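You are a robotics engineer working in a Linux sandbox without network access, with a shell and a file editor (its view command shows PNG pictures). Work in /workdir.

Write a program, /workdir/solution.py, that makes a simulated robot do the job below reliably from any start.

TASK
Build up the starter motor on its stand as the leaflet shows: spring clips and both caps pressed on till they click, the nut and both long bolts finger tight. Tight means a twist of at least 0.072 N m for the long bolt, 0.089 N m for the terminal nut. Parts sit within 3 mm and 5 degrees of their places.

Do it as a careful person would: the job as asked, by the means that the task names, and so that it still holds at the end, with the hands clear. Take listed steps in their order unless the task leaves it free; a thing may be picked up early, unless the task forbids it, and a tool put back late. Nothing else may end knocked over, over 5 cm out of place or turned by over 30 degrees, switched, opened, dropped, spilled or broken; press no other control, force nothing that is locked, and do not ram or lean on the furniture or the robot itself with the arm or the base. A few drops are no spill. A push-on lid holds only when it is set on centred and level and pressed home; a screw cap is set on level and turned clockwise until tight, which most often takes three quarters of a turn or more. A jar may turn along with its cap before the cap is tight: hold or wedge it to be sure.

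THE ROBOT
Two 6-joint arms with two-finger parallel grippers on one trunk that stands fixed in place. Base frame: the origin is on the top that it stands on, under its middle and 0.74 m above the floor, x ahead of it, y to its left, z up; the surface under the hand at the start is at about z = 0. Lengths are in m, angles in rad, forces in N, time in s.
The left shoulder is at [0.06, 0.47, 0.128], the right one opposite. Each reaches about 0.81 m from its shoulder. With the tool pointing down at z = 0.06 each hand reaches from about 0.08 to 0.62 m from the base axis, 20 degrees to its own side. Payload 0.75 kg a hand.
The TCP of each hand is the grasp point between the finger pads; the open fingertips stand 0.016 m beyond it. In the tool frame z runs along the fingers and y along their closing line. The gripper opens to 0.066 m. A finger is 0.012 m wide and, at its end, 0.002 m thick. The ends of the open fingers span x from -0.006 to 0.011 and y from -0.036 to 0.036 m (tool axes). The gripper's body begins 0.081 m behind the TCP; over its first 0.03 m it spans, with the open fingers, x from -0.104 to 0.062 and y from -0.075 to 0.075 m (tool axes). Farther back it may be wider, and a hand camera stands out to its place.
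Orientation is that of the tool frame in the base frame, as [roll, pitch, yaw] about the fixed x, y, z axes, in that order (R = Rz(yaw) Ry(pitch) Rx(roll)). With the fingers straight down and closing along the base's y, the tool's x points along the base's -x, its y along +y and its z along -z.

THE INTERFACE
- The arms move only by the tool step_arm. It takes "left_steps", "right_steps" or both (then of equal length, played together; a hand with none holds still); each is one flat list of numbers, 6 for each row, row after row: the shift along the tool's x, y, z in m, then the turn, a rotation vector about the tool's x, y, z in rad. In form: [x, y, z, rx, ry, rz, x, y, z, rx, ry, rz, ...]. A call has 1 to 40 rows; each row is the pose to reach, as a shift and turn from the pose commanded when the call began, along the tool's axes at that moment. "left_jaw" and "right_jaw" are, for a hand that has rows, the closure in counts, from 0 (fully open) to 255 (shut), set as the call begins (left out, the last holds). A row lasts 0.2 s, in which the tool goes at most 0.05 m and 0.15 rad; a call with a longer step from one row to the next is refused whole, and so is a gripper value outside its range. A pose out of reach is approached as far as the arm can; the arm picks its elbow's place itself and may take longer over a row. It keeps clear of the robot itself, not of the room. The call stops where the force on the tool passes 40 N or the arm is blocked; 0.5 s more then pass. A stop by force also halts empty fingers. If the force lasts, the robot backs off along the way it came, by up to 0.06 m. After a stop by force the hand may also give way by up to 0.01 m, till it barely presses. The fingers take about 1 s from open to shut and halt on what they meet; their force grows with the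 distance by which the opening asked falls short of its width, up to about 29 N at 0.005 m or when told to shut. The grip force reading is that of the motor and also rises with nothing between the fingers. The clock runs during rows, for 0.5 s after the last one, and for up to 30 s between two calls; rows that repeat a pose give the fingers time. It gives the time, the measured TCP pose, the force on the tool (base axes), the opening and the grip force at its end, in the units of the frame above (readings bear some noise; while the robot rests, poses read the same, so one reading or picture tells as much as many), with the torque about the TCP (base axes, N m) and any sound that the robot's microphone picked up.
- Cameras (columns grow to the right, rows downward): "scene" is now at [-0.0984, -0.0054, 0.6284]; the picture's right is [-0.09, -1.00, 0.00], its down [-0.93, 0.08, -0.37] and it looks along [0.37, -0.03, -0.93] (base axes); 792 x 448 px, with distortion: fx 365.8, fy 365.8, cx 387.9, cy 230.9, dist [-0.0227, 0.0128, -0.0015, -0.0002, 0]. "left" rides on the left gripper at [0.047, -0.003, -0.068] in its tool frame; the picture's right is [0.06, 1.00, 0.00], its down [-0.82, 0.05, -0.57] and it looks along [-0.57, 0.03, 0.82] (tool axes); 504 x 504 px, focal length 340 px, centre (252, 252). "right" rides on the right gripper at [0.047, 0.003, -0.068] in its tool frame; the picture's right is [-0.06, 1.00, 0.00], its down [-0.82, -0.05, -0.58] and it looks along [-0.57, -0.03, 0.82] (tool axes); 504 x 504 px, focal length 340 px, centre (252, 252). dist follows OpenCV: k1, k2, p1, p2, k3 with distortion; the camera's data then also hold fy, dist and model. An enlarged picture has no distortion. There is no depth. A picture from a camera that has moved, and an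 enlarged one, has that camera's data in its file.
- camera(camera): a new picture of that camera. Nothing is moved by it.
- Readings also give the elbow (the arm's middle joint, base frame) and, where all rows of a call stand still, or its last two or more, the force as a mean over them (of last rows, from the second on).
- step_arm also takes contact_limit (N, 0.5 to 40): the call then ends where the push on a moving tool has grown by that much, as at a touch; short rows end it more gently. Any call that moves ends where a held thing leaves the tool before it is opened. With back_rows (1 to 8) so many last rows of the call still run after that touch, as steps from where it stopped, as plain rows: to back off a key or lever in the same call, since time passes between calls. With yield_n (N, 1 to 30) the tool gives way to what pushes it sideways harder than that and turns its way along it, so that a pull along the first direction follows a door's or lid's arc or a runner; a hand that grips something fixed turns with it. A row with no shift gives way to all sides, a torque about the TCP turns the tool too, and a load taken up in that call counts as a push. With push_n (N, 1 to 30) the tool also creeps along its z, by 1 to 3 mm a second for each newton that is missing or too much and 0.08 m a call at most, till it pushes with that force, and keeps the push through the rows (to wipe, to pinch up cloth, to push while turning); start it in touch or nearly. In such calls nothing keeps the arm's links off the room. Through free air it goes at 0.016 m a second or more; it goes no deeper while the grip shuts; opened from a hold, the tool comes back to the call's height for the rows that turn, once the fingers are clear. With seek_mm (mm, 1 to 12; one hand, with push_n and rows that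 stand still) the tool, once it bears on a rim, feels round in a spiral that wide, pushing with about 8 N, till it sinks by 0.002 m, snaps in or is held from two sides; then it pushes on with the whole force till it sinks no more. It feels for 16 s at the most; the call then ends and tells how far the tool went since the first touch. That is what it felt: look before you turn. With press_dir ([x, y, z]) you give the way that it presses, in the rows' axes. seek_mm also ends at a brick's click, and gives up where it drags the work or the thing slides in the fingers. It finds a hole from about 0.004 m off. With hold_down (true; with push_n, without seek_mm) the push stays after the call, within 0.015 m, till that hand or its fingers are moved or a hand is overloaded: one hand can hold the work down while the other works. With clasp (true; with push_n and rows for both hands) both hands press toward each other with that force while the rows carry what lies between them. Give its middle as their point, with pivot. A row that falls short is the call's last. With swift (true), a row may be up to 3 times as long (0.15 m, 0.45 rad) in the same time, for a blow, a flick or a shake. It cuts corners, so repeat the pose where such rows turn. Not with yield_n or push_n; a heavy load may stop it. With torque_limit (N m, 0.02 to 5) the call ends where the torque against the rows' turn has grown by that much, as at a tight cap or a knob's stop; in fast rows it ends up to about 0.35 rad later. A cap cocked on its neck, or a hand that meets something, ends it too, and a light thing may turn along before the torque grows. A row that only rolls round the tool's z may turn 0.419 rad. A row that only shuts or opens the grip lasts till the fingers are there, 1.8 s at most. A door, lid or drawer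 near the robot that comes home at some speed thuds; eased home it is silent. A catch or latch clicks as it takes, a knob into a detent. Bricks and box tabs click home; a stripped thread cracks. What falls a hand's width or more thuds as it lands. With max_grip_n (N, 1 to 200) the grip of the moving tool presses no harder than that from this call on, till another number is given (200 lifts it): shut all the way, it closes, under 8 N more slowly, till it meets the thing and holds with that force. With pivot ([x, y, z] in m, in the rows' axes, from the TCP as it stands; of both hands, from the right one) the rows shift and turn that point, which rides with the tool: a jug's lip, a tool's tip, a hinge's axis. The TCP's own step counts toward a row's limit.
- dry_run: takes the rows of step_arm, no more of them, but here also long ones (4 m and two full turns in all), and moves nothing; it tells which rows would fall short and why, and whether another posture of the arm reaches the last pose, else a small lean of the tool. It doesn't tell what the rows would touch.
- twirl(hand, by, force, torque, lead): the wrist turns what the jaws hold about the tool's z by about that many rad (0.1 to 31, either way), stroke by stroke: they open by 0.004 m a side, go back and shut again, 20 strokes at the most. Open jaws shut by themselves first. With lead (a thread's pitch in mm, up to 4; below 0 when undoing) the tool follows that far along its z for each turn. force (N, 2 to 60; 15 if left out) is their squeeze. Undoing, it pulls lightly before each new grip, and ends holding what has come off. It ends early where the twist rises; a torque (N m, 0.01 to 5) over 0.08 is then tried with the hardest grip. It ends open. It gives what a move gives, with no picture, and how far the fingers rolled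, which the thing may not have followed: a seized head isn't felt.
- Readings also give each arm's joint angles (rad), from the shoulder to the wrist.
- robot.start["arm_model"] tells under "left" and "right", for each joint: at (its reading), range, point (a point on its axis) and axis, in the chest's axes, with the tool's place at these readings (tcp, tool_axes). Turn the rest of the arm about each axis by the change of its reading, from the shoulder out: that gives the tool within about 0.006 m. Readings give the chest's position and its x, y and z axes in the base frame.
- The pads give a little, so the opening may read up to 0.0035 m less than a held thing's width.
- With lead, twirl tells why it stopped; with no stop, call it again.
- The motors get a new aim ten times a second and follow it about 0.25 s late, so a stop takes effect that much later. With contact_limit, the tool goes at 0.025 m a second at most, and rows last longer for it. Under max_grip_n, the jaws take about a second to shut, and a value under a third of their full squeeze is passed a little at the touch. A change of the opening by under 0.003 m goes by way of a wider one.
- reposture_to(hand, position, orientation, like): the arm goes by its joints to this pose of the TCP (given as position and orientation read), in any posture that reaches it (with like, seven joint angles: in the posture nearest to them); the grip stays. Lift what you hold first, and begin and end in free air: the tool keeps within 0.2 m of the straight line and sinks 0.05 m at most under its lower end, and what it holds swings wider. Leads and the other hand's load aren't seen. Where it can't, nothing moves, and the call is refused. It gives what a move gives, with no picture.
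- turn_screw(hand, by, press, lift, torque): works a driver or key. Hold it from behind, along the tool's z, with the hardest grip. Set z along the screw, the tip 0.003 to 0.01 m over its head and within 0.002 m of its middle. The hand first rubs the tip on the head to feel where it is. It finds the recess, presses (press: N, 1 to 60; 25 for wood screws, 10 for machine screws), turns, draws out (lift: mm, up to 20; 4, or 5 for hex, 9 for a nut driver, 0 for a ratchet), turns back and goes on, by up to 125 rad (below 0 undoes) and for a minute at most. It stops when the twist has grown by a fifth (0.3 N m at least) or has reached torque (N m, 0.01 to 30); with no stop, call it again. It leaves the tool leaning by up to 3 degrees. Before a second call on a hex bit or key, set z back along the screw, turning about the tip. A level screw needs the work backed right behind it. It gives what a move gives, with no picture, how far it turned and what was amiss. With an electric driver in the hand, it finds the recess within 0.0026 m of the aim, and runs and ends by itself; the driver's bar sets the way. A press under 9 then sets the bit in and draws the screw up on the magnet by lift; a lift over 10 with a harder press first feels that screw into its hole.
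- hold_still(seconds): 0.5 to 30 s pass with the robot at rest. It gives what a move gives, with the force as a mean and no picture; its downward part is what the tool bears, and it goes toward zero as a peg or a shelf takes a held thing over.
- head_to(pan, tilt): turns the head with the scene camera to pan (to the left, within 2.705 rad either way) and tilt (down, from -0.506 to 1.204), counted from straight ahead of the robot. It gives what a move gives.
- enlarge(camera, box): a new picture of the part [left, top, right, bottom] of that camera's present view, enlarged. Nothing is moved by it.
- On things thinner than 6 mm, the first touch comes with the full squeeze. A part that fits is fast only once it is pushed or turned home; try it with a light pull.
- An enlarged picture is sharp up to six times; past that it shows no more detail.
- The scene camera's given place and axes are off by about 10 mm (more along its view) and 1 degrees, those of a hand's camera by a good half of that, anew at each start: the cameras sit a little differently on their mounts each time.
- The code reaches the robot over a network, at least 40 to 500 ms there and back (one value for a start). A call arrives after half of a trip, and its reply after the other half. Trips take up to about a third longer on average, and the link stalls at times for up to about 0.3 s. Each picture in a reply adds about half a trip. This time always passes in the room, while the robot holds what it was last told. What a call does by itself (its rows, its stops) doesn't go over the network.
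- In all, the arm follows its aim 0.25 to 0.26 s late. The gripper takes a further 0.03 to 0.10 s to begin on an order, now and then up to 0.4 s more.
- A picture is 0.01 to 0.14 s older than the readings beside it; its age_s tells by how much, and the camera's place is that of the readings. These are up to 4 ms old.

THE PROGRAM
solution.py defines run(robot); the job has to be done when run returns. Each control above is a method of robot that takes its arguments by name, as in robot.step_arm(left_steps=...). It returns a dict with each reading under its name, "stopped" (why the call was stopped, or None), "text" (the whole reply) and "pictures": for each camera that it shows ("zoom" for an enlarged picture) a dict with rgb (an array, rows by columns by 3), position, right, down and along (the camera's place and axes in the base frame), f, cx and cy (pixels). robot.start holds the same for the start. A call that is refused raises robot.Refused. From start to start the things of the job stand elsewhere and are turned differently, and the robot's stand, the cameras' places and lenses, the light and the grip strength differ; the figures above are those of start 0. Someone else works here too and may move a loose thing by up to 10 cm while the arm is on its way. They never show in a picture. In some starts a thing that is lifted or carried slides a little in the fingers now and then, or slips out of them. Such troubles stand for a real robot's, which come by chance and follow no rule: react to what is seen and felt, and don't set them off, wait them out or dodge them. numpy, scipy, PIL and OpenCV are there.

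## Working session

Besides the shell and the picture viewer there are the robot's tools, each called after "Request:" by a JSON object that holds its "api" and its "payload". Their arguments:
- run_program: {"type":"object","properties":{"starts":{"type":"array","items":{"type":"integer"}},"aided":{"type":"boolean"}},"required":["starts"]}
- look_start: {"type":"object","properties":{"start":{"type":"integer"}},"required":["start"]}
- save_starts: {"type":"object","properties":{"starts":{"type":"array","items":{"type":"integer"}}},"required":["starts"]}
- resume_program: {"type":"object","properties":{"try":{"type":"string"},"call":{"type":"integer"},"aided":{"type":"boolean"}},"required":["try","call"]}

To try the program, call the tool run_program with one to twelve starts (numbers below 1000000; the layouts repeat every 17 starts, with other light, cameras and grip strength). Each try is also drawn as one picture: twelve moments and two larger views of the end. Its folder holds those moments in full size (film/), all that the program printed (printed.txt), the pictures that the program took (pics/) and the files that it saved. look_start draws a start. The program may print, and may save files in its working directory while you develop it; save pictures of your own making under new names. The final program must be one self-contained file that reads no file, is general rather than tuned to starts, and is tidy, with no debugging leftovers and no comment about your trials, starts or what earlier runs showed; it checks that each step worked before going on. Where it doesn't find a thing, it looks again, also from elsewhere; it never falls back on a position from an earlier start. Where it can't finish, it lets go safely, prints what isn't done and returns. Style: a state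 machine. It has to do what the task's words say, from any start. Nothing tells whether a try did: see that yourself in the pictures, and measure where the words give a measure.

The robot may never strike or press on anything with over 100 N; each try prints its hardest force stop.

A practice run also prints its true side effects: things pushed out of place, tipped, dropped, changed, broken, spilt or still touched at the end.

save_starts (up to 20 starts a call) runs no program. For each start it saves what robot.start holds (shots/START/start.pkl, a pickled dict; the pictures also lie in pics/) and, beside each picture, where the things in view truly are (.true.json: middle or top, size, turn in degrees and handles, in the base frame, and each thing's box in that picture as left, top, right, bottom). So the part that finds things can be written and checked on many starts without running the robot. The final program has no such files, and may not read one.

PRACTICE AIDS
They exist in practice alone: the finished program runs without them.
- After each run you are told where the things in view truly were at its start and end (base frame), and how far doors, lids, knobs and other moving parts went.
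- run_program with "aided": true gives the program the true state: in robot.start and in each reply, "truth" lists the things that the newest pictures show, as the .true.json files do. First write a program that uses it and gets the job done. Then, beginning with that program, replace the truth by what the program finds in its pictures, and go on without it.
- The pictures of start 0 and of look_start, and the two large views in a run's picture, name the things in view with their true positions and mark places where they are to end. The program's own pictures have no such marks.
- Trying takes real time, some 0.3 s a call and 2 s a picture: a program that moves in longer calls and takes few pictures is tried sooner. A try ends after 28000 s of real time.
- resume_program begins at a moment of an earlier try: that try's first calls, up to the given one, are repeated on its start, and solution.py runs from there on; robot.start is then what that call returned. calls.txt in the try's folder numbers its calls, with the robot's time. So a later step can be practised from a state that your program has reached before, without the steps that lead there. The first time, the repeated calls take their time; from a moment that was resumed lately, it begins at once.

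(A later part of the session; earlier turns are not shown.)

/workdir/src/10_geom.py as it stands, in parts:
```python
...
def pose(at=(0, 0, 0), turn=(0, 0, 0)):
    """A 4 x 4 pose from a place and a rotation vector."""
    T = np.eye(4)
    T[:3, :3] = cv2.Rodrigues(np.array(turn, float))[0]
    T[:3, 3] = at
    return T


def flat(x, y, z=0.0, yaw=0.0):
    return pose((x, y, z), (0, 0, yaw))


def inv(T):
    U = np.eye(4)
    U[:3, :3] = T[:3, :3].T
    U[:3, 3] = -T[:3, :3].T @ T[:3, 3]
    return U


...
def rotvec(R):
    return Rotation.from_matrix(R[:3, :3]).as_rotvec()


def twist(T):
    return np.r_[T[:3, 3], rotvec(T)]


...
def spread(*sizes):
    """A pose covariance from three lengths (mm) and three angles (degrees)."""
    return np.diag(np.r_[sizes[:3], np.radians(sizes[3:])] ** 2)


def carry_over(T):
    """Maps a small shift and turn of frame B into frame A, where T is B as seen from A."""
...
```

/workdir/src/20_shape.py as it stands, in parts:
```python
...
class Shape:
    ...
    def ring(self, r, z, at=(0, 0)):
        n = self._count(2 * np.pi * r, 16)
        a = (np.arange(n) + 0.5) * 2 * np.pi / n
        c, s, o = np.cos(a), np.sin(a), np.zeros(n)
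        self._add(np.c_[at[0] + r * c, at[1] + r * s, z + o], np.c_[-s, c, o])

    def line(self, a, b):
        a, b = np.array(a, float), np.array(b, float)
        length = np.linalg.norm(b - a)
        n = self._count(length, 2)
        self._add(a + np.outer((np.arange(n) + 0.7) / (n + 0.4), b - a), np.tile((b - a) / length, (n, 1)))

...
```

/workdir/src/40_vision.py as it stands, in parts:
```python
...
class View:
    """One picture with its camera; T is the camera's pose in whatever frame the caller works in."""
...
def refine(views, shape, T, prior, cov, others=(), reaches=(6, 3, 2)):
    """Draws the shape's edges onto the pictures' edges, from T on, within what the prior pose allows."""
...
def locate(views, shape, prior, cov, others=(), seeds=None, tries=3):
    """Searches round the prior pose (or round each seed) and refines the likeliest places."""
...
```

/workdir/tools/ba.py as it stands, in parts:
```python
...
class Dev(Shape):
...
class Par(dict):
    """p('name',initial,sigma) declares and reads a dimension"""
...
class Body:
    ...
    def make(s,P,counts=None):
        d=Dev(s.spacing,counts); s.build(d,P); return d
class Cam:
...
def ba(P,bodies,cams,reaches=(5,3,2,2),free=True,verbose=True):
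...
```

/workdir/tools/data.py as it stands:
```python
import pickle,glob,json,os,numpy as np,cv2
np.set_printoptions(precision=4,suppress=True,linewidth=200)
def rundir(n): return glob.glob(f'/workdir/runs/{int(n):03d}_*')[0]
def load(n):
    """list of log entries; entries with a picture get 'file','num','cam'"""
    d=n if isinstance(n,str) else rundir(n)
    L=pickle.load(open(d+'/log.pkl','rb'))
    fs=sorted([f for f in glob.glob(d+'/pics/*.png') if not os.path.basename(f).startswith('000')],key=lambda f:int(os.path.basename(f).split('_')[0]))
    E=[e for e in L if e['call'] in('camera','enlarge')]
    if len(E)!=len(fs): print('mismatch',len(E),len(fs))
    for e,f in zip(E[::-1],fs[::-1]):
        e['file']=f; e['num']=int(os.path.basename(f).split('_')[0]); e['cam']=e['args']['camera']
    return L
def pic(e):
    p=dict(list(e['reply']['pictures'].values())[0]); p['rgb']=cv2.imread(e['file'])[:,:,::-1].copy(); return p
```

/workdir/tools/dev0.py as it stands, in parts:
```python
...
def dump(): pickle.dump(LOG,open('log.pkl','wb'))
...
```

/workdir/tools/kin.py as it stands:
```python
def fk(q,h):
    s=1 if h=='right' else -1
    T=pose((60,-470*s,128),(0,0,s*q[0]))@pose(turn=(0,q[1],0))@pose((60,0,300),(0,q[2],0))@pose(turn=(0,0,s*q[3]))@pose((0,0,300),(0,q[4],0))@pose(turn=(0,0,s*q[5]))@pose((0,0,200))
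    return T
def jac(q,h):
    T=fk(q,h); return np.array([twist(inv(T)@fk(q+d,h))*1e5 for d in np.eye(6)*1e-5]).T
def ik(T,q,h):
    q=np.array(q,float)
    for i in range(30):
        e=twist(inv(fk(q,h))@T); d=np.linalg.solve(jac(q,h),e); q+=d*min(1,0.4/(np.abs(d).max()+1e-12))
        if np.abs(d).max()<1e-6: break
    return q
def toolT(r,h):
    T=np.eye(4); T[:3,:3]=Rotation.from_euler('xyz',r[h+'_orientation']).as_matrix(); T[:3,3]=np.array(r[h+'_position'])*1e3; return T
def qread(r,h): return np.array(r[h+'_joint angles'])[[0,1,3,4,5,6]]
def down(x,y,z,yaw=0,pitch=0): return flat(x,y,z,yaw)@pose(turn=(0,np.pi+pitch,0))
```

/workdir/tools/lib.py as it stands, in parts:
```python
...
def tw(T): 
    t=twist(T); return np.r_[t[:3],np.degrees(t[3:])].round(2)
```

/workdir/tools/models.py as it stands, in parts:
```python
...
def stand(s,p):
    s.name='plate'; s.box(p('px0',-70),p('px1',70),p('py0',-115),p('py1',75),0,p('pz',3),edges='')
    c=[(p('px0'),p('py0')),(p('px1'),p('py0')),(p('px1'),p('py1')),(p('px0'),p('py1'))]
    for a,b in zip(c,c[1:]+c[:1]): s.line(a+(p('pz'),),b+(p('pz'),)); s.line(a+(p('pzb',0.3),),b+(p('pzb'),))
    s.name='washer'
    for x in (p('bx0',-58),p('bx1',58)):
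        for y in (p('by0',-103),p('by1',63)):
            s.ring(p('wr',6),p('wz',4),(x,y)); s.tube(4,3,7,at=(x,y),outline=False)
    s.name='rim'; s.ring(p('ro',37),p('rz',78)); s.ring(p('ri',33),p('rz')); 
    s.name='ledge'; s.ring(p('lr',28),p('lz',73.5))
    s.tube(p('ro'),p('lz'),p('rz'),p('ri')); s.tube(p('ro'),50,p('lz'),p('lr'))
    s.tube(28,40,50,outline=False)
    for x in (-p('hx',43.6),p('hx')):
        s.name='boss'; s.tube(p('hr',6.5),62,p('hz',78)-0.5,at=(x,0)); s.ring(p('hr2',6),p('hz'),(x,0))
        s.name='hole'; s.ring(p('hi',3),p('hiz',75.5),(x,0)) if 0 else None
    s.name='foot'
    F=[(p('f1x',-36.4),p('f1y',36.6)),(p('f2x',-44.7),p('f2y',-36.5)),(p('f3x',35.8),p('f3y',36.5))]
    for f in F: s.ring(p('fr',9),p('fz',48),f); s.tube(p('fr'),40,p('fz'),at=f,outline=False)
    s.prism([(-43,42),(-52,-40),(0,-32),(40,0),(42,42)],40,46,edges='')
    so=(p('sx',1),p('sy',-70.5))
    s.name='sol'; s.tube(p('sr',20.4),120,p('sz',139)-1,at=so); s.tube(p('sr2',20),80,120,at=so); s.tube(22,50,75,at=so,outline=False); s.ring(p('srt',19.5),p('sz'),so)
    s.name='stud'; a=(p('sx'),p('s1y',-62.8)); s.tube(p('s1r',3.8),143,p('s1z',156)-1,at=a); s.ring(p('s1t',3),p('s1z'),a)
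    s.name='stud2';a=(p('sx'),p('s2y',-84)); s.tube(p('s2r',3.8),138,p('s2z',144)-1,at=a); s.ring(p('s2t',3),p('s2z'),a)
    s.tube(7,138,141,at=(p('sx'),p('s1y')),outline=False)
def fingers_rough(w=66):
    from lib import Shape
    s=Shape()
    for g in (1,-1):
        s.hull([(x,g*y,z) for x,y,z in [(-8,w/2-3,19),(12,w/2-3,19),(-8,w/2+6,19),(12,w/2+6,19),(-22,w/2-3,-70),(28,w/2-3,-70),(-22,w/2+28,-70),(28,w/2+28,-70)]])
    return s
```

View /tmp/a.png

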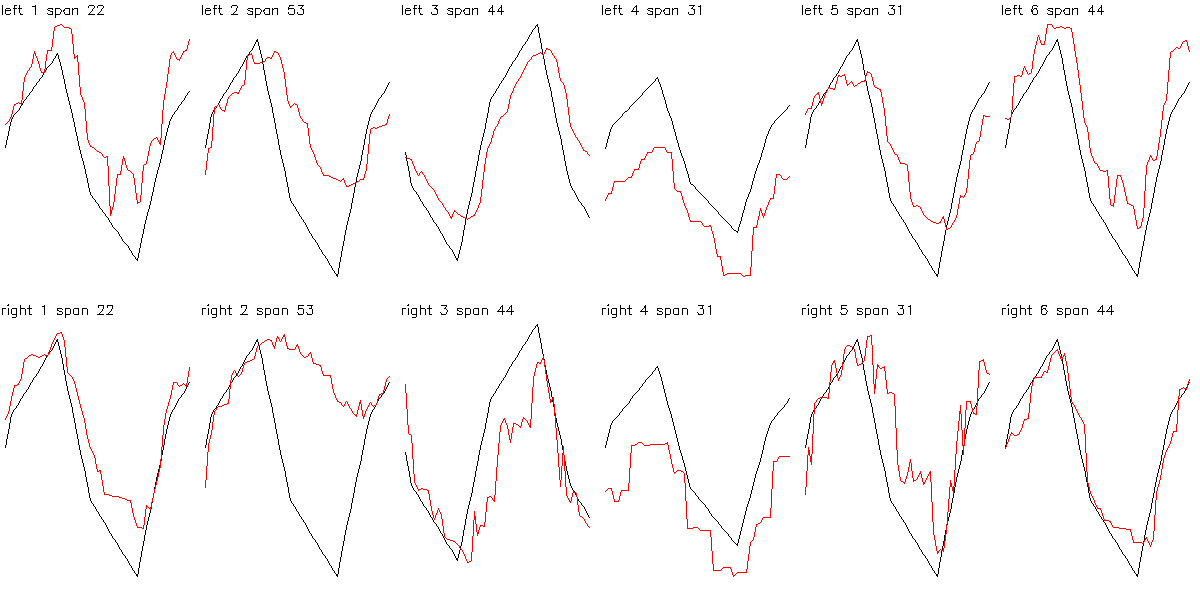

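```bash
cd /workdir; cat > t5.py <<'E'
import sys; sys.path.insert(0,'tools')
from lib import *
exec(open('tools/kin.py').read())
for h in ('left','right'):
    qc,qi,qr,tag,rep=pickle.load(open(f'/tmp/j_{h}.pkl','rb')); m=np.array(tag)=='ramp'
    print(h,qr[m][0])
    for j in range(6): print(j+1,' '.join(f'{x:.0f}' for x in (qr[m,j]-qr[m,j][0])*1e3))
    d=np.array([twist(inv(fk(q,h))@toolT(r,h)) for q,r in zip(qr,rep)])*[1,1,1,1e3,1e3,1e3]
    print('pose-fk(qr)',d.mean(0),d.std(0))
    P=np.array([r[h+'_position'] for r in rep])[m]*1e3; C=np.array([fk(q,h)[:3,3] for q in qc[m]])
    for a in range(3): print('xyz'[a],' '.join(f'{x:.1f}' for x in (P-C)[:,a]))
print(rep[30]['text'][-900:])
E
python3 t5.py
```

```text
left [ 1.091 -0.347  2.255 -0.007  1.236  1.094]
1 0 2 2 3 3 3 5 7 7 7 7 7 7 9 9 10 12 12 12 10 10 9 9 5 3 -2 -2 -2 -2 -2 -2 -2 -7 -7 -5 -5 -4 -4 -4 -4 -7 -7 -4 -4 0 0 0 0 3 5 9 9 9 9 9 9 10
2 0 5 5 14 14 14 14 17 17 17 17 19 19 26 26 26 26 26 26 26 26 26 26 26 22 17 15 14 14 12 12 10 5 5 1 1 0 0 -2 -2 -2 -2 -4 -4 -4 -4 -4 0 0 0 8 8 10 10 10 10 12
3 0 0 0 -2 -4 -4 -4 -5 -5 -7 -7 -9 -9 -11 -11 -12 -12 -12 -12 -12 -12 -11 -11 -9 -4 2 2 5 5 7 7 9 10 12 14 14 16 17 17 19 19 19 19 19 19 19 17 14 12 12 5 5 3 3 2 2 0
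4 0 0 0 4 4 4 4 4 4 7 7 7 7 10 10 10 10 10 10 9 9 2 0 0 -2 -2 -5 -5 -5 -5 -5 -5 -7 -9 -12 -12 -16 -16 -16 -16 -16 -16 -16 -16 -16 -7 -7 -3 -3 -3 0 0 4 4 4 4 5
5 0 0 0 1 1 1 1 1 1 1 3 3 3 3 3 3 3 3 3 3 3 3 3 3 0 -6 -6 -6 -7 -7 -7 -7 -13 -13 -13 -13 -14 -14 -14 -14 -16 -16 -16 -16 -16 -14 -14 -13 -13 -11 -6 -6 -6 -6 -2 -2 -2
6 0 2 2 11 9 9 9 11 11 13 16 16 16 18 18 18 18 18 18 18 18 16 13 7 2 -3 -5 -7 -7 -8 -8 -8 -14 -14 -10 -10 -12 -14 -14 -14 -19 -19 -15 -8 -5 -7 -7 -1 2 6 14 14 14 14 14 14 14
pose-fk(qr) [ 0.1442  0.289  -0.1522 -0.0761 -0.6732 -0.7404] [0.2814 0.2852 0.2767 1.0614 1.017  1.0427]
x 0.9 1.1 1.4 1.0 1.2 1.5 1.0 1.0 1.1 0.8 1.2 1.4 1.6 1.3 1.5 0.9 1.0 0.6 0.2 -0.1 -0.6 1.0 0.4 0.7 0.3 0.7 0.7 0.3 0.2 -0.0 0.0 -0.2 0.9 0.8 0.4 0.2 0.3 0.1 -0.0 -0.2 0.3 0.6 0.3 0.7 0.7 -0.5 -0.0 0.2 0.1 0.1 -0.1 0.1 -0.4 -0.1 -0.1 0.1 0.0
y 1.2 1.9 2.5 2.3 2.3 2.4 2.4 2.2 2.3 2.1 2.3 2.4 2.5 1.8 1.9 2.0 2.2 1.3 0.5 -0.1 -0.7 -0.8 -1.3 -1.3 -0.5 -0.5 -0.8 -0.6 -0.6 -0.7 -0.7 -0.8 -0.4 -0.4 -0.3 -0.4 -0.4 -0.2 -0.3 -0.4 -0.3 0.6 1.0 1.8 2.3 2.0 2.7 2.7 3.0 3.0 2.4 2.5 2.4 2.5 2.9 3.0 2.9
z 1.7 0.4 0.4 -1.3 -1.1 -1.0 -0.7 -1.0 -1.0 -0.8 -0.3 -0.5 -0.4 -1.7 -1.5 -1.3 -1.2 -1.1 -1.1 -1.3 -1.4 -1.8 -2.1 -2.2 -3.1 -2.7 -2.6 -3.5 -3.6 -3.4 -3.3 -3.4 -2.9 -3.0 -2.8 -2.9 -2.7 -3.2 -3.3 -3.4 -3.4 -3.4 -3.4 -3.4 -3.3 -3.2 -3.0 -2.1 -1.9 -1.9 -2.3 -2.2 -1.8 -1.7 -1.3 -1.3 -1.6
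right [ 1.314  0.499  0.881 -0.005  1.761  1.312]
1 0 0 2 2 2 4 5 5 5 5 5 5 5 5 7 7 7 7 7 4 4 4 2 0 0 -2 -3 -3 -5 -5 -7 -7 -8 -8 -8 -8 -8 -8 -8 -10 -10 -12 -10 -8 -8 -7 -7 -5 -2 0 2 2 2 2 2 4 4
2 0 9 12 18 18 19 19 19 25 26 26 26 28 28 28 28 32 33 33 33 33 33 33 33 33 33 33 32 32 32 30 30 30 28 28 28 26 26 26 23 21 21 19 19 19 19 19 19 19 19 19 19 21 21 21 26 26
3 0 -7 -8 -19 -19 -19 -19 -19 -22 -24 -24 -26 -26 -28 -28 -28 -31 -31 -31 -33 -33 -28 -28 -28 -24 -22 -22 -22 -12 -8 -8 -7 -8 -8 -8 -8 -8 -8 -8 0 2 2 2 2 -5 -5 -14 -17 -17 -22 -22 -22 -22 -24 -24 -29 -29
4 0 0 0 0 0 0 0 0 8 8 8 8 8 8 8 8 8 8 8 8 5 3 3 3 3 -5 -5 -5 -5 -5 -5 -5 -5 -12 -12 -12 -12 -12 -12 -12 -12 -12 -12 -12 -9 -9 -5 -5 -5 -4 -4 5 5 5 5 5 5
5 0 4 4 12 12 12 12 12 16 16 17 17 17 17 17 17 17 17 17 21 21 16 16 17 14 14 14 14 4 4 2 2 2 2 2 2 2 4 4 -5 -5 -5 -5 -5 2 2 9 11 11 12 12 12 12 17 17 17 17
6 0 0 2 2 2 4 6 6 11 13 13 13 14 14 16 16 18 18 18 14 9 7 6 6 4 -6 -10 -10 -12 -12 -13 -13 -13 -13 -15 -15 -15 -15 -15 -19 -19 -19 -19 -19 -19 -17 -8 -5 -1 0 2 2 2 11 11 11 13
pose-fk(qr) [ 0.0961 -0.3667 -0.3457  0.2697 -0.7089  0.6402] [0.3126 0.2274 0.3365 1.2489 0.9378 1.1106]
x -0.2 0.8 1.3 1.5 1.9 1.5 1.1 1.3 0.1 0.6 0.9 1.3 1.6 2.1 1.9 2.1 2.3 1.3 0.6 0.8 0.6 0.1 -0.4 -0.9 -1.2 0.2 -0.3 -0.3 0.2 -0.2 0.5 0.1 -0.1 0.8 0.5 0.2 -0.3 -0.5 -0.8 -0.3 -0.2 0.8 1.8 1.8 1.8 2.2 2.1 2.4 1.6 1.9 2.4 0.2 0.6 0.8 1.1 1.7 1.2
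y -1.4 -1.0 -0.7 -0.8 -0.8 -0.9 -0.8 -0.9 -0.5 -0.5 -0.6 -0.7 -0.8 -1.0 -1.0 -1.0 -0.4 0.3 0.9 0.8 1.1 1.6 2.2 2.4 2.9 2.5 3.0 3.3 4.0 3.6 3.3 3.5 3.8 3.6 3.7 3.8 3.9 4.0 4.2 4.2 4.2 3.4 2.6 2.3 1.2 0.9 0.2 0.5 0.2 -0.1 -0.2 0.2 0.1 -0.7 -0.8 -0.3 -0.1
z 0.7 -0.3 -0.6 -0.3 -0.0 0.2 0.4 0.5 -1.3 -1.0 -0.6 -0.2 0.0 0.4 0.6 0.7 -0.2 -1.1 -2.0 -2.7 -3.5 -6.1 -7.1 -7.9 -9.6 -10.5 -11.3 -11.4 -14.5 -15.7 -15.8 -15.8 -15.7 -15.8 -15.9 -15.9 -15.7 -15.7 -15.8 -17.0 -17.1 -16.0 -15.0 -13.5 -10.6 -9.4 -6.2 -4.2 -3.5 -1.0 -0.4 -0.2 -0.0 0.3 0.6 -0.3 -0.2
1264]
left_orientation: [3.122, 0.003, 3.136]
left_ft_force: [3.4, -8.1, 1.5]
left_mean force: [3.62, -8.46, 2.1]
left_wrist_torque: [0.25, 0.21, 0.07]
left_width: 0.0659
left_grip_force: 0.1
left_joint angles: [1.089, -0.333, 0.0, 2.26, -0.012, 1.229, 1.087]
left_elbow: [0.04, 0.5053, 0.4321]
right_position: [0.1903, 0.0071, 0.2082]
right_orientation: [-3.117, 0.005, -3.136]
right_ft_force: [4.9, 20.4, 7.1]
right_mean force: [5.07, 20.63, 6.98]
right_wrist_torque: [-0.34, 0.12, -0.04]
right_width: 0.066
right_grip_force: 0.1
right_joint angles: [1.309, 0.531, 0.0, 0.869, -0.01, 1.765, 1.3]
right_elbow: [0.112, -0.2743, 0.3561]
left joints allow a turn about the tool's z of: [4.014, -1.92]
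right joints allow a turn about the tool's z of: [1.745, -4.363]
chest position: [0.0001, -0.0001, 0.128]
chest axes: [[1.0, 0.0, 0.0], [0.0, 1.0, 0.0], [0.0, 0.0, 1.0]]
head pan, tilt: [-0.087, 1.196]
```

```bash
cd /workdir; cat > t5.py <<'E'
import sys; sys.path.insert(0,'tools')
from lib import *
exec(open('tools/kin.py').read())
im=np.full((900,1200,3),255,np.uint8)
for k,h in enumerate(('left','right')):
    qc,qi,qr,tag,rep=pickle.load(open(f'/tmp/j_{h}.pkl','rb')); m=np.array(tag)=='ramp'
    tau=[]
    for q,r in zip(qi,rep):
        R=fk(q,h)[:3,:3]; J=jac(q,h); J[:3]/=1e3
        tau.append(-J.T@np.r_[R.T@r[h+'_mean force'],R.T@r[h+'_wrist_torque']])
    tau=np.array(tau); e=(qc-qi)
    pickle.dump(tau,open(f'/tmp/tau_{h}.pkl','wb'))
    for j in range(6):
        if h=='right' or j==3: print(h,j+1,' '.join(f'{x:.0f}' for x in tau[m,j]*100))
        rr=np.array(tag)=='rand'; dq=np.r_[0,np.diff(qc[:,j])]
        x0,y0=(j%3)*400+200,(k*2+j//3)*225+112; s=180/np.abs(e[:,j]).max(); t=100/np.abs(tau[:,j]).max()
        cv2.line(im,(x0-190,y0),(x0+190,y0),(200,200,200)); cv2.line(im,(x0,y0-100),(x0,y0+100),(200,200,200))
        for i in range(len(e)): cv2.circle(im,(int(x0+e[i,j]*s),int(y0-tau[i,j]*t)),2,(0,0,0) if m[i] else ((0,0,255) if dq[i]>0 else (255,0,0)),-1)
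        cv2.putText(im,f'{h} {j+1} e {np.abs(e[:,j]).max()*1e3:.0f} tau {np.abs(tau[:,j]).max():.2f}',(x0-190,y0-95),0,0.45,(0,0,0))
cv2.imwrite('/tmp/a.png',im)
E
python3 t5.py
```

```text
left 4 21 25 31 20 16 25 38 32 25 5 32 26 23 22 8 32 34 32 -10 -11 -24 -6 -15 -31 -20 -21 -23 -18 -21 -20 -22 -21 -18 11 20 17 -1 -26 -26 -30 -33 -5 19 23 29 -15 14 15 33 27 15 18 8 -5 17 25 23
right 1 20 18 28 6 10 30 15 22 -26 -22 14 -20 8 17 9 27 27 3 -28 -9 0 -20 -41 -21 -35 -12 -39 -24 -23 -18 -14 -29 -39 -13 -25 -23 -26 -8 -15 -19 -29 -27 1 24 26 12 24 17 24 8 3 -2 -4 12 22 13 27
right 2 -34 -231 -204 -214 -45 4 12 -27 -220 -216 -184 -164 -204 -89 7 -6 -202 -120 -98 -97 -224 169 171 -239 148 20 21 19 139 152 156 -159 -169 -16 -7 -13 -58 -55 -109 -34 108 -20 -104 -93 -202 -131 -223 -242 -107 -169 -24 -38 -127 -209 -52 -181 36
right 3 -216 -528 -492 -522 -235 -167 -143 -201 -521 -519 -467 -420 -504 -299 -159 -158 -493 -354 -300 -245 -434 304 345 -339 398 191 213 179 482 511 526 10 -26 253 272 262 203 189 101 252 492 265 105 60 -225 -159 -361 -444 -260 -426 -188 -193 -341 -501 -260 -460 -108
right 4 -4 11 16 7 11 21 10 15 -1 -0 17 2 12 15 11 19 22 10 -7 4 -13 -20 -29 -17 -23 -13 -22 -13 -10 -6 -5 -12 -15 -16 -14 -20 -19 -14 -18 -0 -0 -8 4 9 18 14 14 12 19 9 5 8 5 11 13 12 19
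right 5 -203 -376 -362 -382 -212 -176 -158 -195 -380 -380 -347 -312 -373 -254 -172 -168 -371 -280 -231 -174 -291 189 242 -182 298 179 201 169 386 402 418 114 86 266 278 271 248 235 188 252 412 289 161 120 -94 -82 -210 -284 -199 -318 -182 -176 -267 -365 -235 -350 -143
right 6 2 5 -1 -0 1 2 -0 -1 3 1 4 2 -1 4 4 -0 1 -1 -5 -6 -2 -2 -2 0 2 4 2 1 -4 -4 -3 1 2 -3 1 0 -2 -0 -0 -6 -5 -1 2 5 -0 -0 1 -0 4 -2 2 1 -4 -2 1 3 3
```

View /tmp/a.png

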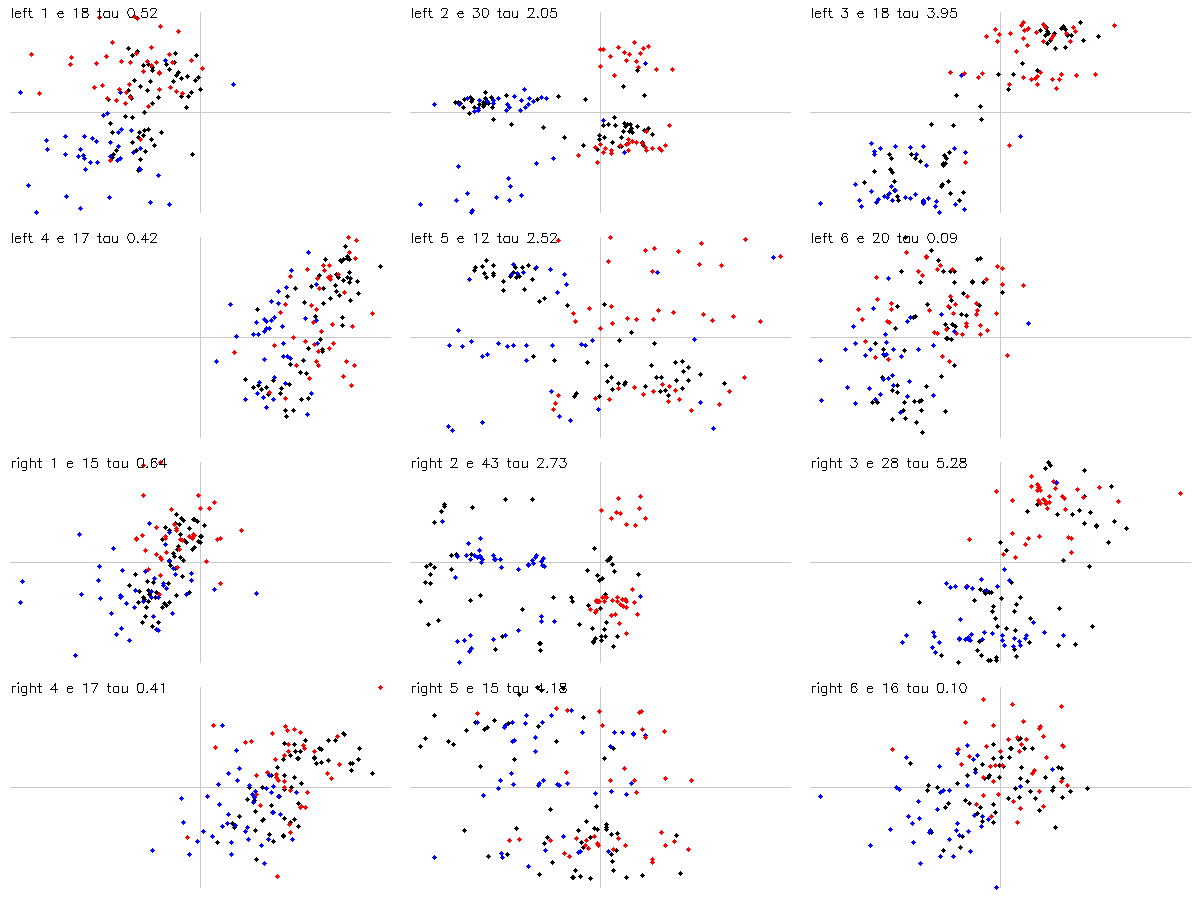

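```bash
cd /workdir; cat > t5.py <<'E'
import sys; sys.path.insert(0,'tools')
from lib import *
exec(open('tools/kin.py').read())
for k,h in enumerate(('left','right')):
    qc,qi,qr,tag,rep=pickle.load(open(f'/tmp/j_{h}.pkl','rb')); tag=np.array(tag)
    e=(qc-qi)*1e3; dq=np.vstack([np.zeros(6),np.diff(qi,axis=0)]); idx=np.flatnonzero(tag=='rand')
    for j in range(6):
        for nm,ii in (('big',idx[0::2]),('small',idx[1::2])):
            ii=ii[np.abs(dq[ii,j])>0.004]
            q=qi[ii]; sg=np.sign(dq[ii,j]); 
            rE=306*np.sin(q[:,1]+0.197); rF=300*np.sin(q[:,1]+q[:,2]); rT=200*np.sin(q[:,1]+q[:,2]+q[:,4])
            g={1:(rE*1.3+rF+0.3*rT)/500,2:(rF+0.3*rT)/300-1,4:rT/200}.get(j,np.sin(q[:,5]))
            A=np.c_[np.ones(len(ii)),sg,g]
            if j in(1,2): A=np.c_[A,g*sg]
            x=np.linalg.lstsq(A,e[ii,j],rcond=None)[0]
            print(h,j+1,nm,len(ii),'c,f,g,gf',x.round(1),'res',(e[ii,j]-A@x).std().round(1),end=' | ')
        print()
    P=np.array([r[h+'_position'] for r in rep])*1e3; C=np.array([fk(q,h)[:3,3] for q in qc])
E
python3 t5.py
```

```text
left 1 big 39 c,f,g,gf [-7.4  1.6 -1.1] res 3.3 | left 1 small 40 c,f,g,gf [-7.5  1.7 -2.2] res 3.6 | 
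left 2 big 38 c,f,g,gf [  4.    8.5 -18.5   4.3] res 5.3 | left 2 small 40 c,f,g,gf [  5.8   6.4 -24.4  12.9] res 3.2 | 
left 3 big 40 c,f,g,gf [ -5.7   5.7 -75.8 -29.3] res 2.8 | left 3 small 40 c,f,g,gf [-2.3  6.2 13.7  1.6] res 3.9 | 
left 4 big 38 c,f,g,gf [ 9.   1.3 -0.2] res 2.6 | left 4 small 40 c,f,g,gf [ 9.7  2.7 -0.5] res 2.2 | 
left 5 big 39 c,f,g,gf [ -0.    1.7 -15.1] res 4.5 | left 5 small 40 c,f,g,gf [-0.4  4.4 -7.2] res 3.8 | 
left 6 big 40 c,f,g,gf [-8.5  4.1 -1.6] res 4.1 | left 6 small 40 c,f,g,gf [-8.8  2.5 -2.1] res 4.2 | 
right 1 big 39 c,f,g,gf [-4.6  1.7  0.3] res 3.2 | right 1 small 40 c,f,g,gf [-2.1  1.6 -0.9] res 2.8 | 
right 2 big 40 c,f,g,gf [-10.8  -5.2  -4.8  23.8] res 5.4 | right 2 small 29 c,f,g,gf [  6.4   5.5 -23.5  14.3] res 2.8 | 
right 3 big 40 c,f,g,gf [ 2.9  5.4 23.3 80.8] res 5.3 | right 3 small 40 c,f,g,gf [  0.5   4.3 -54.7 -38.3] res 5.3 | 
right 4 big 40 c,f,g,gf [ 7.3  1.8 -0.8] res 3.2 | right 4 small 40 c,f,g,gf [4.7 2.6 0.5] res 2.7 | 
right 5 big 38 c,f,g,gf [ -2.    0.9 -11.3] res 3.6 | right 5 small 40 c,f,g,gf [-1.7  3.2  1.7] res 4.0 | 
right 6 big 40 c,f,g,gf [-3.4  3.6  1.3] res 3.8 | right 6 small 40 c,f,g,gf [-1.7  2.2  0.4] res 2.9 | 
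```

```bash
cd /workdir; python3 - <<'E'
import re
s=open('tools/models.py').read()
s=s.replace("s.name='rim'; s.ring(p('ro',37),p('rz',78)); s.ring(p('ri',33),p('rz')); ","s.name='rim'; s.ring(p('ro',37.2),p('rz',78.2)); s.ring(p('ri2',33.2),p('rz')); s.ring(p('ri',32.1),p('rz2',77.2))")
s=s.replace("s.name='ledge'; s.ring(p('lr',28),p('lz',73.5))","s.name='ledge'; s.ring(p('lr',28.1),p('lz',74.3)); s.name='cone'; s.ring(p('lr2',27.8),p('cz',67.2)); s.ring(p('cr',20.8),p('cz2',58.9))")
s=s.replace("p('pz',3)","p('pz',2.5)").replace("p('pzb',0.3)","p('pzb',0.2)").replace("p('sx',1),p('sy',-70.5)","p('sx',0,0),p('sy',-70.8)").replace("p('sz',139)","p('sz',137)").replace("p('s1z',156)","p('s1z',158)").replace("p('s2z',144)","p('s2z',146.7)").replace("p('s1y',-62.8)","p('s1y',-62.4)").replace("p('s2y',-84)","p('s2y',-83.5)").replace("p('hr',6.5)","p('hr',7)")
open('tools/models.py','w').write(s)
E
cat > t6.py <<'E'
import sys; sys.path.insert(0,'tools')
from ba import *
import models
exec(open('tools/kin.py').read())
L=load(5); E={e['num']:e for e in L if 'num' in e}
Ts,P0=pickle.load(open('/tmp/ba5.pkl','rb'))
P=Par(); B=Body(models.stand,flat(186.7,4.8),spread(.01,.01,.01,.001,.001,.001),2); sh=B.make(P)
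FR=models.fingers_rough(); cams=[Cam([View(pic(E[k]),Ts[0]) for k in (3,4)],Ts[0],spread(3,3,3,.5,.5,.5))]; info=[]
for n,e in E.items():
    if e['call']=='camera' and e['cam']!='scene':
        h=e['cam']; last=[x for x in L if x['n']<e['n'] and h+'_position' in x['reply']][-1]['reply']; tool=toolT(last,h)
        v=View(pic(e)); A=carry_over(inv(B.T)@v.T)
        f=locate([v],sh,B.T,A@spread(6,6,6,2,2,2)@A.T,[(FR,tool,1)],seeds=[v.T@pose(turn=(0,0,a))@inv(v.T)@B.T for a in (0,-.04,.04)],tries=5)
        f=refine([v],sh,f.T,f.T,A@spread(6,6,6,2,2,2)@A.T,[(FR,tool,1)],(10,6,3,2))
        T=B.T@inv(f.T)@v.T; print(n,h,round(f.score,2),f.count,tw(inv(v.T)@T),tw(inv(tool)@v.T))
        c=Cam([View(pic(e),T),View(pic(E[n+1]),T)],T,spread(5,5,5,2,2,2)); c.others=[(FR,inv(v.T)@tool,1)]; cams.append(c); info.append((h,last,v.T))
ba(P,[B],cams,(5,3,2,2))
pickle.dump(([c.T for c in cams],dict(P),info),open('/tmp/ba5b.pkl','wb'))
E
time python3 t6.py
```

```text
20 right 0.57 1020 [ 1.96 -8.38  5.28 -1.8  -1.06  1.81] [ 46.66   2.74 -68.67 -26.8  -28.53  90.13]
23 right 0.65 914 [ 2.03 -5.04  6.91 -1.61 -1.56  1.75] [ 46.97   2.47 -68.57 -26.81 -28.54  90.17]
26 right 0.56 916 [ 2.41 -7.36  5.58 -1.82 -1.41  1.75] [ 46.83   2.84 -68.69 -26.85 -28.54  90.16]
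30 right 0.65 842 [ 0.94 -5.14  6.19 -1.17 -2.15  0.47] [ 47.06   2.37 -68.64 -26.82 -28.38  90.25]
33 right 0.66 730 [-0.45 -3.43  6.14  0.16 -2.61  0.33] [ 47.18   2.22 -68.45 -26.83 -28.54  90.14]
36 right 0.6 772 [-1.27 -5.93  4.94  0.08 -1.67 -0.22] [ 47.17   2.53 -68.59 -26.85 -28.38  90.14]
40 right 0.67 860 [ 2.08  0.74  6.81  0.37 -3.22  1.52] [ 47.17   2.79 -68.39 -26.82 -28.5   90.12]
43 right 0.65 778 [-1.96  0.47  4.89  1.65 -2.38  0.95] [ 47.14   2.94 -68.55 -26.89 -28.45  90.12]
47 right 0.66 926 [ 1.57 -3.64  7.76 -0.97 -2.8   1.01] [ 47.13   2.49 -68.81 -26.78 -28.45  90.13]
50 right 0.64 794 [-1.28 -7.06  7.74 -1.51  0.21  2.02] [ 46.69   2.84 -68.67 -26.8  -28.54  90.21]
59 left 0.61 1044 [ 0.94 -1.75 -1.55 -2.4  -2.27  1.65] [ 47.32  -2.77 -68.1  -28.1  -26.4   83.59]
62 left 0.66 945 [ 0.22 -1.23  1.84 -2.65 -1.47  1.84] [ 47.16  -2.42 -67.75 -28.04 -26.44  83.59]
65 left 0.55 949 [ 1.34 -2.26 -0.44 -2.85 -2.43  2.07] [ 47.2   -2.58 -68.09 -28.03 -26.39  83.61]
69 left 0.61 1052 [ 1.4   2.66  2.42 -2.75 -0.85  3.3 ] [ 47.63  -2.91 -67.99 -28.06 -26.44  83.64]
72 left 0.65 1107 [ 4.44  7.05  2.17 -0.81  0.42  4.14] [ 47.48  -2.99 -68.23 -28.05 -26.47  83.59]
75 left 0.53 973 [ 5.49  3.87  2.22 -0.77 -0.57  4.68] [ 47.65  -3.23 -68.23 -28.12 -26.4   83.58]
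79 left 0.66 1175 [ 2.2   8.19  2.1  -1.2   1.15  2.71] [ 47.01  -3.01 -67.98 -28.02 -26.5   83.63]
82 left 0.63 986 [7.89 9.14 0.92 0.47 0.84 3.64] [ 47.28  -3.41 -68.09 -28.06 -26.48  83.54]
86 left 0.61 1042 [ 1.26  4.34  2.92 -2.27  0.31  3.13] [ 47.26  -2.65 -67.53 -28.01 -26.49  83.66]
89 left 0.67 928 [ 4.32 -2.82  0.21 -1.71 -2.89  1.77] [ 46.87  -2.31 -67.73 -28.1  -26.39  83.58]
px0=-70.39(~0.2) px1=70.12(~0.2) py0=-115.45(~0.3) py1=75.34(~0.2) pz=0.92(~0.5) pzb=0.93(~0.5) bx0=-57.43(~0.2) bx1=57.13(~0.2) by0=-102.43(~0.3) by1=62.26(~0.2) wr=6.23 wz=2.99(~0.5) ro=37.12 rz=78.29(~0.4) ri2=33.07 ri=32.07 rz2=77.18(~0.4) lr=28.00 lz=74.26(~0.4) lr2=28.05 cz=66.34(~0.4) cr=20.73 cz2=59.07(~0.4) hx=43.43 hr=7.33 hz=78.49(~0.4) hr2=5.67 f1x=-36.64 f1y=36.11 f2x=-44.60 f2y=-36.44 f3x=35.74 f3y=36.19 fr=9.34 fz=47.56(~0.4) sy=-71.30(~0.2) sr=19.72 sz=137.00(~0.4) sr2=20.92 srt=19.75 s1y=-62.27(~0.2) s1r=3.73 s1z=158.73(~0.4) s1t=3.02 s2y=-83.38(~0.3) s2r=3.86 s2z=147.65(~0.4) s2t=2.99
scores 0:plate=0.78 0:washer=0.66 0:rim=0.68 0:ledge=0.83 0:cone=0.75 0:boss=0.39 0:foot=0.61 0:sol=0.63 0:stud=0.56 0:stud2=0.66 0:walls=0.55 cam:0=0.78 cam:1=0.63 cam:2=0.70 cam:3=0.62 cam:4=0.69 cam:5=0.71 cam:6=0.72 cam:7=0.75 cam:8=0.75 cam:9=0.72 cam:10=0.72 cam:11=0.67 cam:12=0.71 cam:13=0.64 cam:14=0.67 cam:15=0.72 cam:16=0.69 cam:17=0.72 cam:18=0.71 cam:19=0.70 cam:20=0.73
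real	0m11.460s
user	0m14.281s
sys	0m2.015s
```

```bash
cd /workdir; cat > t7.py <<'E'
import sys; sys.path.insert(0,'tools')
from lib import *
from scipy.optimize import least_squares
exec(open('tools/kin.py').read())
Ts,P,info=pickle.load(open('/tmp/ba5b.pkl','rb')); Ts=Ts[1:]
for h in ('right','left'):
    D=[(T,i[1],i[2]) for T,i in zip(Ts,info) if i[0]==h]
    M=np.mean([twist(inv(toolT(r,h))@v) for T,r,v in D],0); M=pose(M[:3],M[3:])
    Q=[ik(v@inv(M),qread(r,h),h) for T,r,v in D]
    for q,(T,r,v) in zip(Q,D): 
        Tt=T@inv(M); Tr=fk(q,h); print(h,q.round(2),'dpos',(Tt[:3,3]-Tr[:3,3]).round(1),'drot',np.degrees(rotvec(Tt@inv(Tr))).round(1),'dq',((ik(Tt,q,h)-q)*1e3).round(0))
    for mode in ('offs','offs+grav'):
        def res(x):
            r=[]
            for q,(T,_,v) in zip(Q,D):
                d=x[:6].copy()
                if mode!='offs':
                    rE=306*np.sin(q[1]+0.197); rF=300*np.sin(q[1]+q[2]); rT=200*np.sin(q[1]+q[2]+q[4])
                    d[1]+=x[15]*(rE*1.3+rF+0.3*rT)/500; d[2]+=x[16]*(rF+0.3*rT)/300; d[4]+=x[17]*rT/200
                C=flat(186.7,4.8)@flat(*x[12:14],0,x[14])@flat(-186.7,-4.8)
                e=twist(inv(C@T)@fk(q+d,h)@M@pose(x[6:9],x[9:12])); r+=list(e/[.3,.3,.3,.002,.002,.002])
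            return np.r_[r,x/np.r_[[.05]*6,[5]*3,[.01]*3,1,1,.003,.05,.05,.05]]
        s=least_squares(res,np.zeros(18)); r=s.fun[:-18].reshape(-1,6)*[.3,.3,.3,.115,.115,.115]
        print(mode,'dq',(s.x[:6]*1e3).round(1),'mount',s.x[6:9].round(1),np.degrees(s.x[9:12]).round(2),'stand',s.x[12:15].round(3),'grav',(s.x[15:]*1e3).round(1),'rms',r.std(0).round(2))
E
python3 t7.py
```

```text
right [ 1.52  0.4   1.1  -0.01  1.65  1.52] dpos [-0.8  0.3 -6.8] drot [ 0.1 -1.4 -2. ] dq [ 12.  -2.  26. -24. -26.  45.]
right [1.25 0.5  1.02 0.32 1.73 1.29] dpos [-0.1 -0.4 -7.5] drot [-1.1 -1.3 -2.1] dq [  9.  -3.  25. -24. -24.  40.]
right [ 1.44  0.45  1.25 -0.01  1.47  1.44] dpos [-0.2 -0.2 -7.2] drot [-0.1 -1.5 -2. ] dq [ 11.   3.  20. -26. -23.  50.]
right [1.4  0.29 1.47 0.   1.41 0.6 ] dpos [ 2.4 -1.  -6.5] drot [-0.5 -1.5 -1.6] dq [  6.   5.  15. -26. -15.  39.]
right [ 1.38  0.24  1.51  0.06  1.45 -0.1 ] dpos [ 4.5 -0.2 -6.7] drot [-0.9 -1.6 -1.7] dq [  3.  12.   5. -28.  -8.  38.]
right [ 1.35 -0.13  2.1   0.12  0.84 -0.16] dpos [ 3.5 -1.  -6.2] drot [-0.8 -0.7 -1.2] dq [  2.  12.   6. -28.  -9.  36.]
right [ 1.39  0.72  0.67  0.03  2.19 -0.07] dpos [ 3.2  0.9 -6.5] drot [-0.9 -2.5 -2.1] dq [  4.  12.   3. -29.  -7.  39.]
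right [ 1.41  0.43  1.21 -0.15  1.7  -0.79] dpos [ 4.8  2.8 -5.5] drot [-0.4 -2.3 -1.8] dq [  5.  20.  -9. -34.  -3.  40.]
right [1.36 0.44 1.19 0.2  1.76 0.47] dpos [ 2.2 -1.  -7.6] drot [-1.1 -2.  -1.9] dq [  7.   4.  17. -28. -16.  41.]
right [1.35 0.34 1.34 0.33 1.28 2.09] dpos [-2.4  1.1 -7.9] drot [-0.6 -1.2 -1.8] dq [ 18.   2.  19. -31. -30.  47.]
offs dq [  9.9   9.7   5.9 -31.3 -14.7  39.7] mount [-3.  -1.  -0.5] [0.38 0.05 0.19] stand [ 0.418 -0.63   0.002] grav [0. 0. 0.] rms [0.35 0.29 0.29 0.05 0.12 0.09]
offs+grav dq [  9.8  15.2   4.1 -31.3 -14.7  39.6] mount [-3.  -0.8 -0.7] [0.37 0.05 0.18] stand [ 0.524 -0.21   0.002] grav [-3.6 -0.1  0.6] rms [0.35 0.25 0.29 0.05 0.12 0.09]
left [ 1.52  0.4   1.12 -0.01  1.65  1.52] dpos [ 1.6 -2.6  2.9] drot [-0.7 -1.9 -2.7] dq [ 11.  -1.  -7. -33.  -7. -37.]
left [1.25 0.5  1.02 0.32 1.73 1.29] dpos [ 3.8 -1.7 -1.3] drot [-0.8 -2.3 -2.3] dq [  9.   2.  -7. -39.  -9. -37.]
left [ 1.43  0.45  1.25 -0.01  1.48  1.44] dpos [ 1.8 -2.5  1.7] drot [-0.6 -2.3 -3. ] dq [ 13.  -3.  -1. -40. -12. -33.]
left [ 1.39  0.29  1.48 -0.01  1.41  0.6 ] dpos [ 5.3 -4.9  2.3] drot [-0.7 -2.4 -3.2] dq [  8.   4. -13. -41. -11. -40.]
left [ 1.27  0.26  1.51 -0.01  1.4  -0.3 ] dpos [ 5.7 -8.3  1.8] drot [-0.7 -2.6 -3.2] dq [ 12.  13. -26. -41. -13. -36.]
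left [ 1.15 -0.08  2.07  0.21  0.82 -0.54] dpos [ 5.3 -4.2  3.2] drot [-0.3 -3.4 -3.1] dq [ 10.   3. -12. -44. -16. -32.]
left [ 1.34  0.75  0.61 -0.12  2.19 -0.28] dpos [  4.5 -10.4   0.1] drot [-0.9 -1.7 -2.6] dq [  11.   58. -113.  -48.   27.  -53.]
left [ 1.33  0.43  1.2  -0.23  1.64 -0.96] dpos [  2.  -12.6   2.6] drot [-0.6 -2.  -3.3] dq [ 17.  25. -44. -37.  -8. -38.]
left [1.29 0.46 1.15 0.1  1.77 0.29] dpos [ 6.5 -6.2 -0. ] drot [-0.8 -2.2 -2.8] dq [  9.  14. -29. -43.  -7. -41.]
left [1.26 0.37 1.3  0.3  1.33 1.9 ] dpos [ 0.1  0.1 -0.3] drot [-0.6 -2.6 -2.6] dq [ 13.  -8.   8. -35. -14. -34.]
offs dq [ 15.    3.1   4.7 -34.4 -29.6 -34.8] mount [ 3.9  4.2 -2.9] [-0.11  0.3   0.25] stand [ 0.031  1.582 -0.002] grav [0. 0. 0.] rms [0.14 0.32 0.29 0.08 0.04 0.07]
offs+grav dq [ 14.8   9.3   5.3 -34.3 -29.5 -35.4] mount [ 4.   4.3 -3.1] [-0.12  0.31  0.26] stand [ 0.227  1.175 -0.002] grav [-4.3 -2.5  1.2] rms [0.16 0.3  0.26 0.07 0.04 0.07]
```

```bash
cd /workdir
cat > t8.py <<'E'
import sys; sys.path.insert(0,'tools')
from ba import *
import models
exec(open('tools/kin.py').read())
_,P0,_=pickle.load(open('/tmp/ba5b.pkl','rb')); P=Par(); P.update(P0); sh=Dev(3); models.stand(sh,P)
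for s in range(17):
    d=pickle.load(open(f'shots/{s}/start.pkl','rb')); p=d['pictures']['scene']
    K=np.array([[p['f'],0,p['cx']],[0,p['fy'],p['cy']],[0,0,1]]); p=dict(p); p['rgb']=cv2.undistort(p['rgb'],K,p['dist'])
    v=View(p); f=locate([v],sh,flat(186,0),spread(25,25,10,1.5,1.5,4),seeds=[flat(186,0,0,a) for a in (-.1,0,.1)],tries=4)
    e=[tw(inv(fk(np.array(d['arm_model'][h]['at'])[[0,1,3,4,5,6]],h))@toolT(d,h))[:3] for h in ('left','right')]
    print(s,p['rgb'].shape[:2],round(p['f']),p['position'],d['head pan, tilt'],'stand',tw(f.T),round(f.score,2),'L',d['left_position'],d['left_orientation'],'R',d['right_position'],d['pictures']['left']['f'],d['chest position'],np.abs(e).max())
E
python3 t8.py | cut -c1-290
```

```text
0 (448, 792) 366 [-0.0984 -0.0054  0.6284] [-0.087, 1.196] stand [181.27   5.5   26.21  -0.18  -0.3   -1.5 ] 0.67 L [0.3002, 0.4702, 0.3258] [3.14, -0.007, -3.14] R [0.2856, -0.3062, 0.3424] 339.9 [0.0001, -0.0001, 0.128] 0.53
1 (448, 792) 346 [-0.0909 -0.0022  0.634 ] [-0.031, 1.11] stand [178.89  -7.81   6.23  -0.38   0.25  -1.78] 0.64 L [0.2803, 0.0767, 0.2861] [3.133, -0.005, 3.14] R [0.2972, -0.1928, 0.2876] 339.9 [-0.0001, -0.0001, 0.1279] 0.41
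2 (448, 792) 298 [-0.0921 -0.009   0.6335] [-0.131, 1.117] stand [193.51  12.41   9.71  -0.37  -0.38   0.07] 0.6 L [0.3972, 0.4693, 0.3039] [3.14, -0.01, 3.14] R [0.3167, -0.2742, 0.3073] 339.9 [0.0002, 0.0001, 0.128] 0.5
3 (448, 792) 299 [-0.0998  0.0122  0.6281] [0.201, 1.201] stand [181.45  21.29  11.46   0.8    0.84  -0.36] 0.64 L [0.397, 0.4695, 0.283] [3.14, -0.012, -3.142] R [0.2859, -0.2095, 0.2878] 339.9 [0.0, 0.0001, 0.1281] 0.41
4 (448, 792) 304 [-0.0908 -0.0128  0.6351] [-0.183, 1.094] stand [177.87   7.15  -9.26   0.06   0.92  -0.5 ] 0.63 L [0.2874, 0.0438, 0.2847] [3.128, -0.005, -3.142] R [0.2968, -0.1928, 0.2866] 339.9 [-0.0, -0.0001, 0.128] 0.56
5 (448, 792) 332 [-0.0926  0.0037  0.6327] [0.056, 1.129] stand [190.22  -6.88   2.93  -0.63   0.17  -1.85] 0.64 L [0.2843, 0.06, 0.2858] [3.131, -0.007, 3.141] R [0.3047, -0.1809, 0.3107] 339.9 [0.0001, 0.0, 0.128] 0.55
6 (448, 792) 294 [-0.0995  0.0104  0.6281] [0.171, 1.201] stand [181.73  -0.4    5.49  -1.01   0.61  -0.52] 0.62 L [0.3968, 0.47, 0.2828] [3.14, -0.009, -3.142] R [0.4023, -0.4301, 0.2872] 339.9 [0.0001, -0.0001, 0.128] 0.51
7 (448, 792) 381 [-0.0982  0.0045  0.6285] [0.073, 1.194] stand [192.74  -3.19  12.06   0.16  -0.17  -0.41] 0.67 L [0.2837, 0.0604, 0.2855] [3.131, -0.005, 3.14] R [0.2953, -0.1957, 0.2875] 339.9 [0.0001, -0.0001, 0.1281] 0.55
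8 (448, 792) 292 [-0.0961 -0.0096  0.6305] [-0.15, 1.162] stand [186.83   7.83  17.77  -0.15   0.07   0.04] 0.6 L [0.2843, 0.0597, 0.2858] [3.131, -0.005, 3.14] R [0.2878, -0.2067, 0.2878] 339.9 [0.0001, -0.0, 0.128] 0.5
9 (448, 792) 358 [-0.0986  0.0018  0.6282] [0.03, 1.201] stand [184.86  -1.25   5.79   0.34  -0.08   0.03] 0.67 L [0.3964, 0.4698, 0.2813] [3.14, -0.01, -3.141] R [0.3236, -0.2652, 0.2872] 339.9 [-0.0, 0.0001, 0.128] 0.71
10 (448, 792) 336 [-0.0987  0.0035  0.6281] [0.059, 1.201] stand [170.99  19.35   7.14   0.41   0.58   0.23] 0.62 L [0.2998, 0.4698, 0.3258] [3.14, -0.007, 3.138] R [0.2941, -0.2985, 0.3406] 339.9 [-0.0, 0.0001, 0.1281] 0.66
11 (448, 792) 338 [-0.0988 -0.0132  0.629 ] [-0.213, 1.187] stand [177.46  -3.04   6.69  -0.76   0.14   1.  ] 0.62 L [0.3967, 0.4698, 0.2841] [3.14, -0.011, -3.14] R [0.3237, -0.2662, 0.2876] 339.9 [0.0, 0.0001, 0.1281] 0.5
12 (448, 792) 351 [-0.0943 -0.002   0.6313] [-0.031, 1.15] stand [160.32   5.13  22.72  -0.81   1.26   0.52] 0.66 L [0.2828, 0.0671, 0.2855] [3.129, -0.005, 3.141] R [0.3161, -0.16, 0.2865] 339.9 [-0.0001, -0.0, 0.1278] 0.43
13 (448, 792) 347 [-0.0961  0.008   0.6302] [0.124, 1.166] stand [176.89   8.89  15.73   0.05  -0.3    0.15] 0.63 L [0.2861, 0.0507, 0.2858] [3.129, -0.007, -3.142] R [0.2944, -0.1964, 0.2869] 339.9 [0.0, -0.0001, 0.128] 0.75
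14 (448, 792) 385 [-0.0948 -0.0022  0.6309] [-0.033, 1.155] stand [175.05  -0.61  -4.26  -0.15   0.21   0.66] 0.65 L [0.2816, 0.0707, 0.2853] [3.131, -0.007, -3.141] R [0.3265, -0.2623, 0.2871] 339.9 [-0.0, -0.0001, 0.1279] 0.61
15 (448, 792) 336 [-0.0991  0.0074  0.6281] [0.12, 1.201] stand [190.02  13.43 -10.15   0.27  -0.35  -0.11] 0.65 L [0.3965, 0.4705, 0.2832] [3.14, -0.012, 3.138] R [0.348, -0.3209, 0.2874] 339.9 [0.0001, 0.0001, 0.128] 0.62
16 (448, 792) 292 [-0.099   0.0061  0.6281] [0.099, 1.201] stand [172.07   1.78  25.45   0.06   0.13   0.02] 0.66 L [0.3966, 0.4695, 0.2828] [3.14, -0.01, -3.14] R [0.3706, -0.3453, 0.2875] 339.9 [0.0, -0.0, 0.128] 0.67
```

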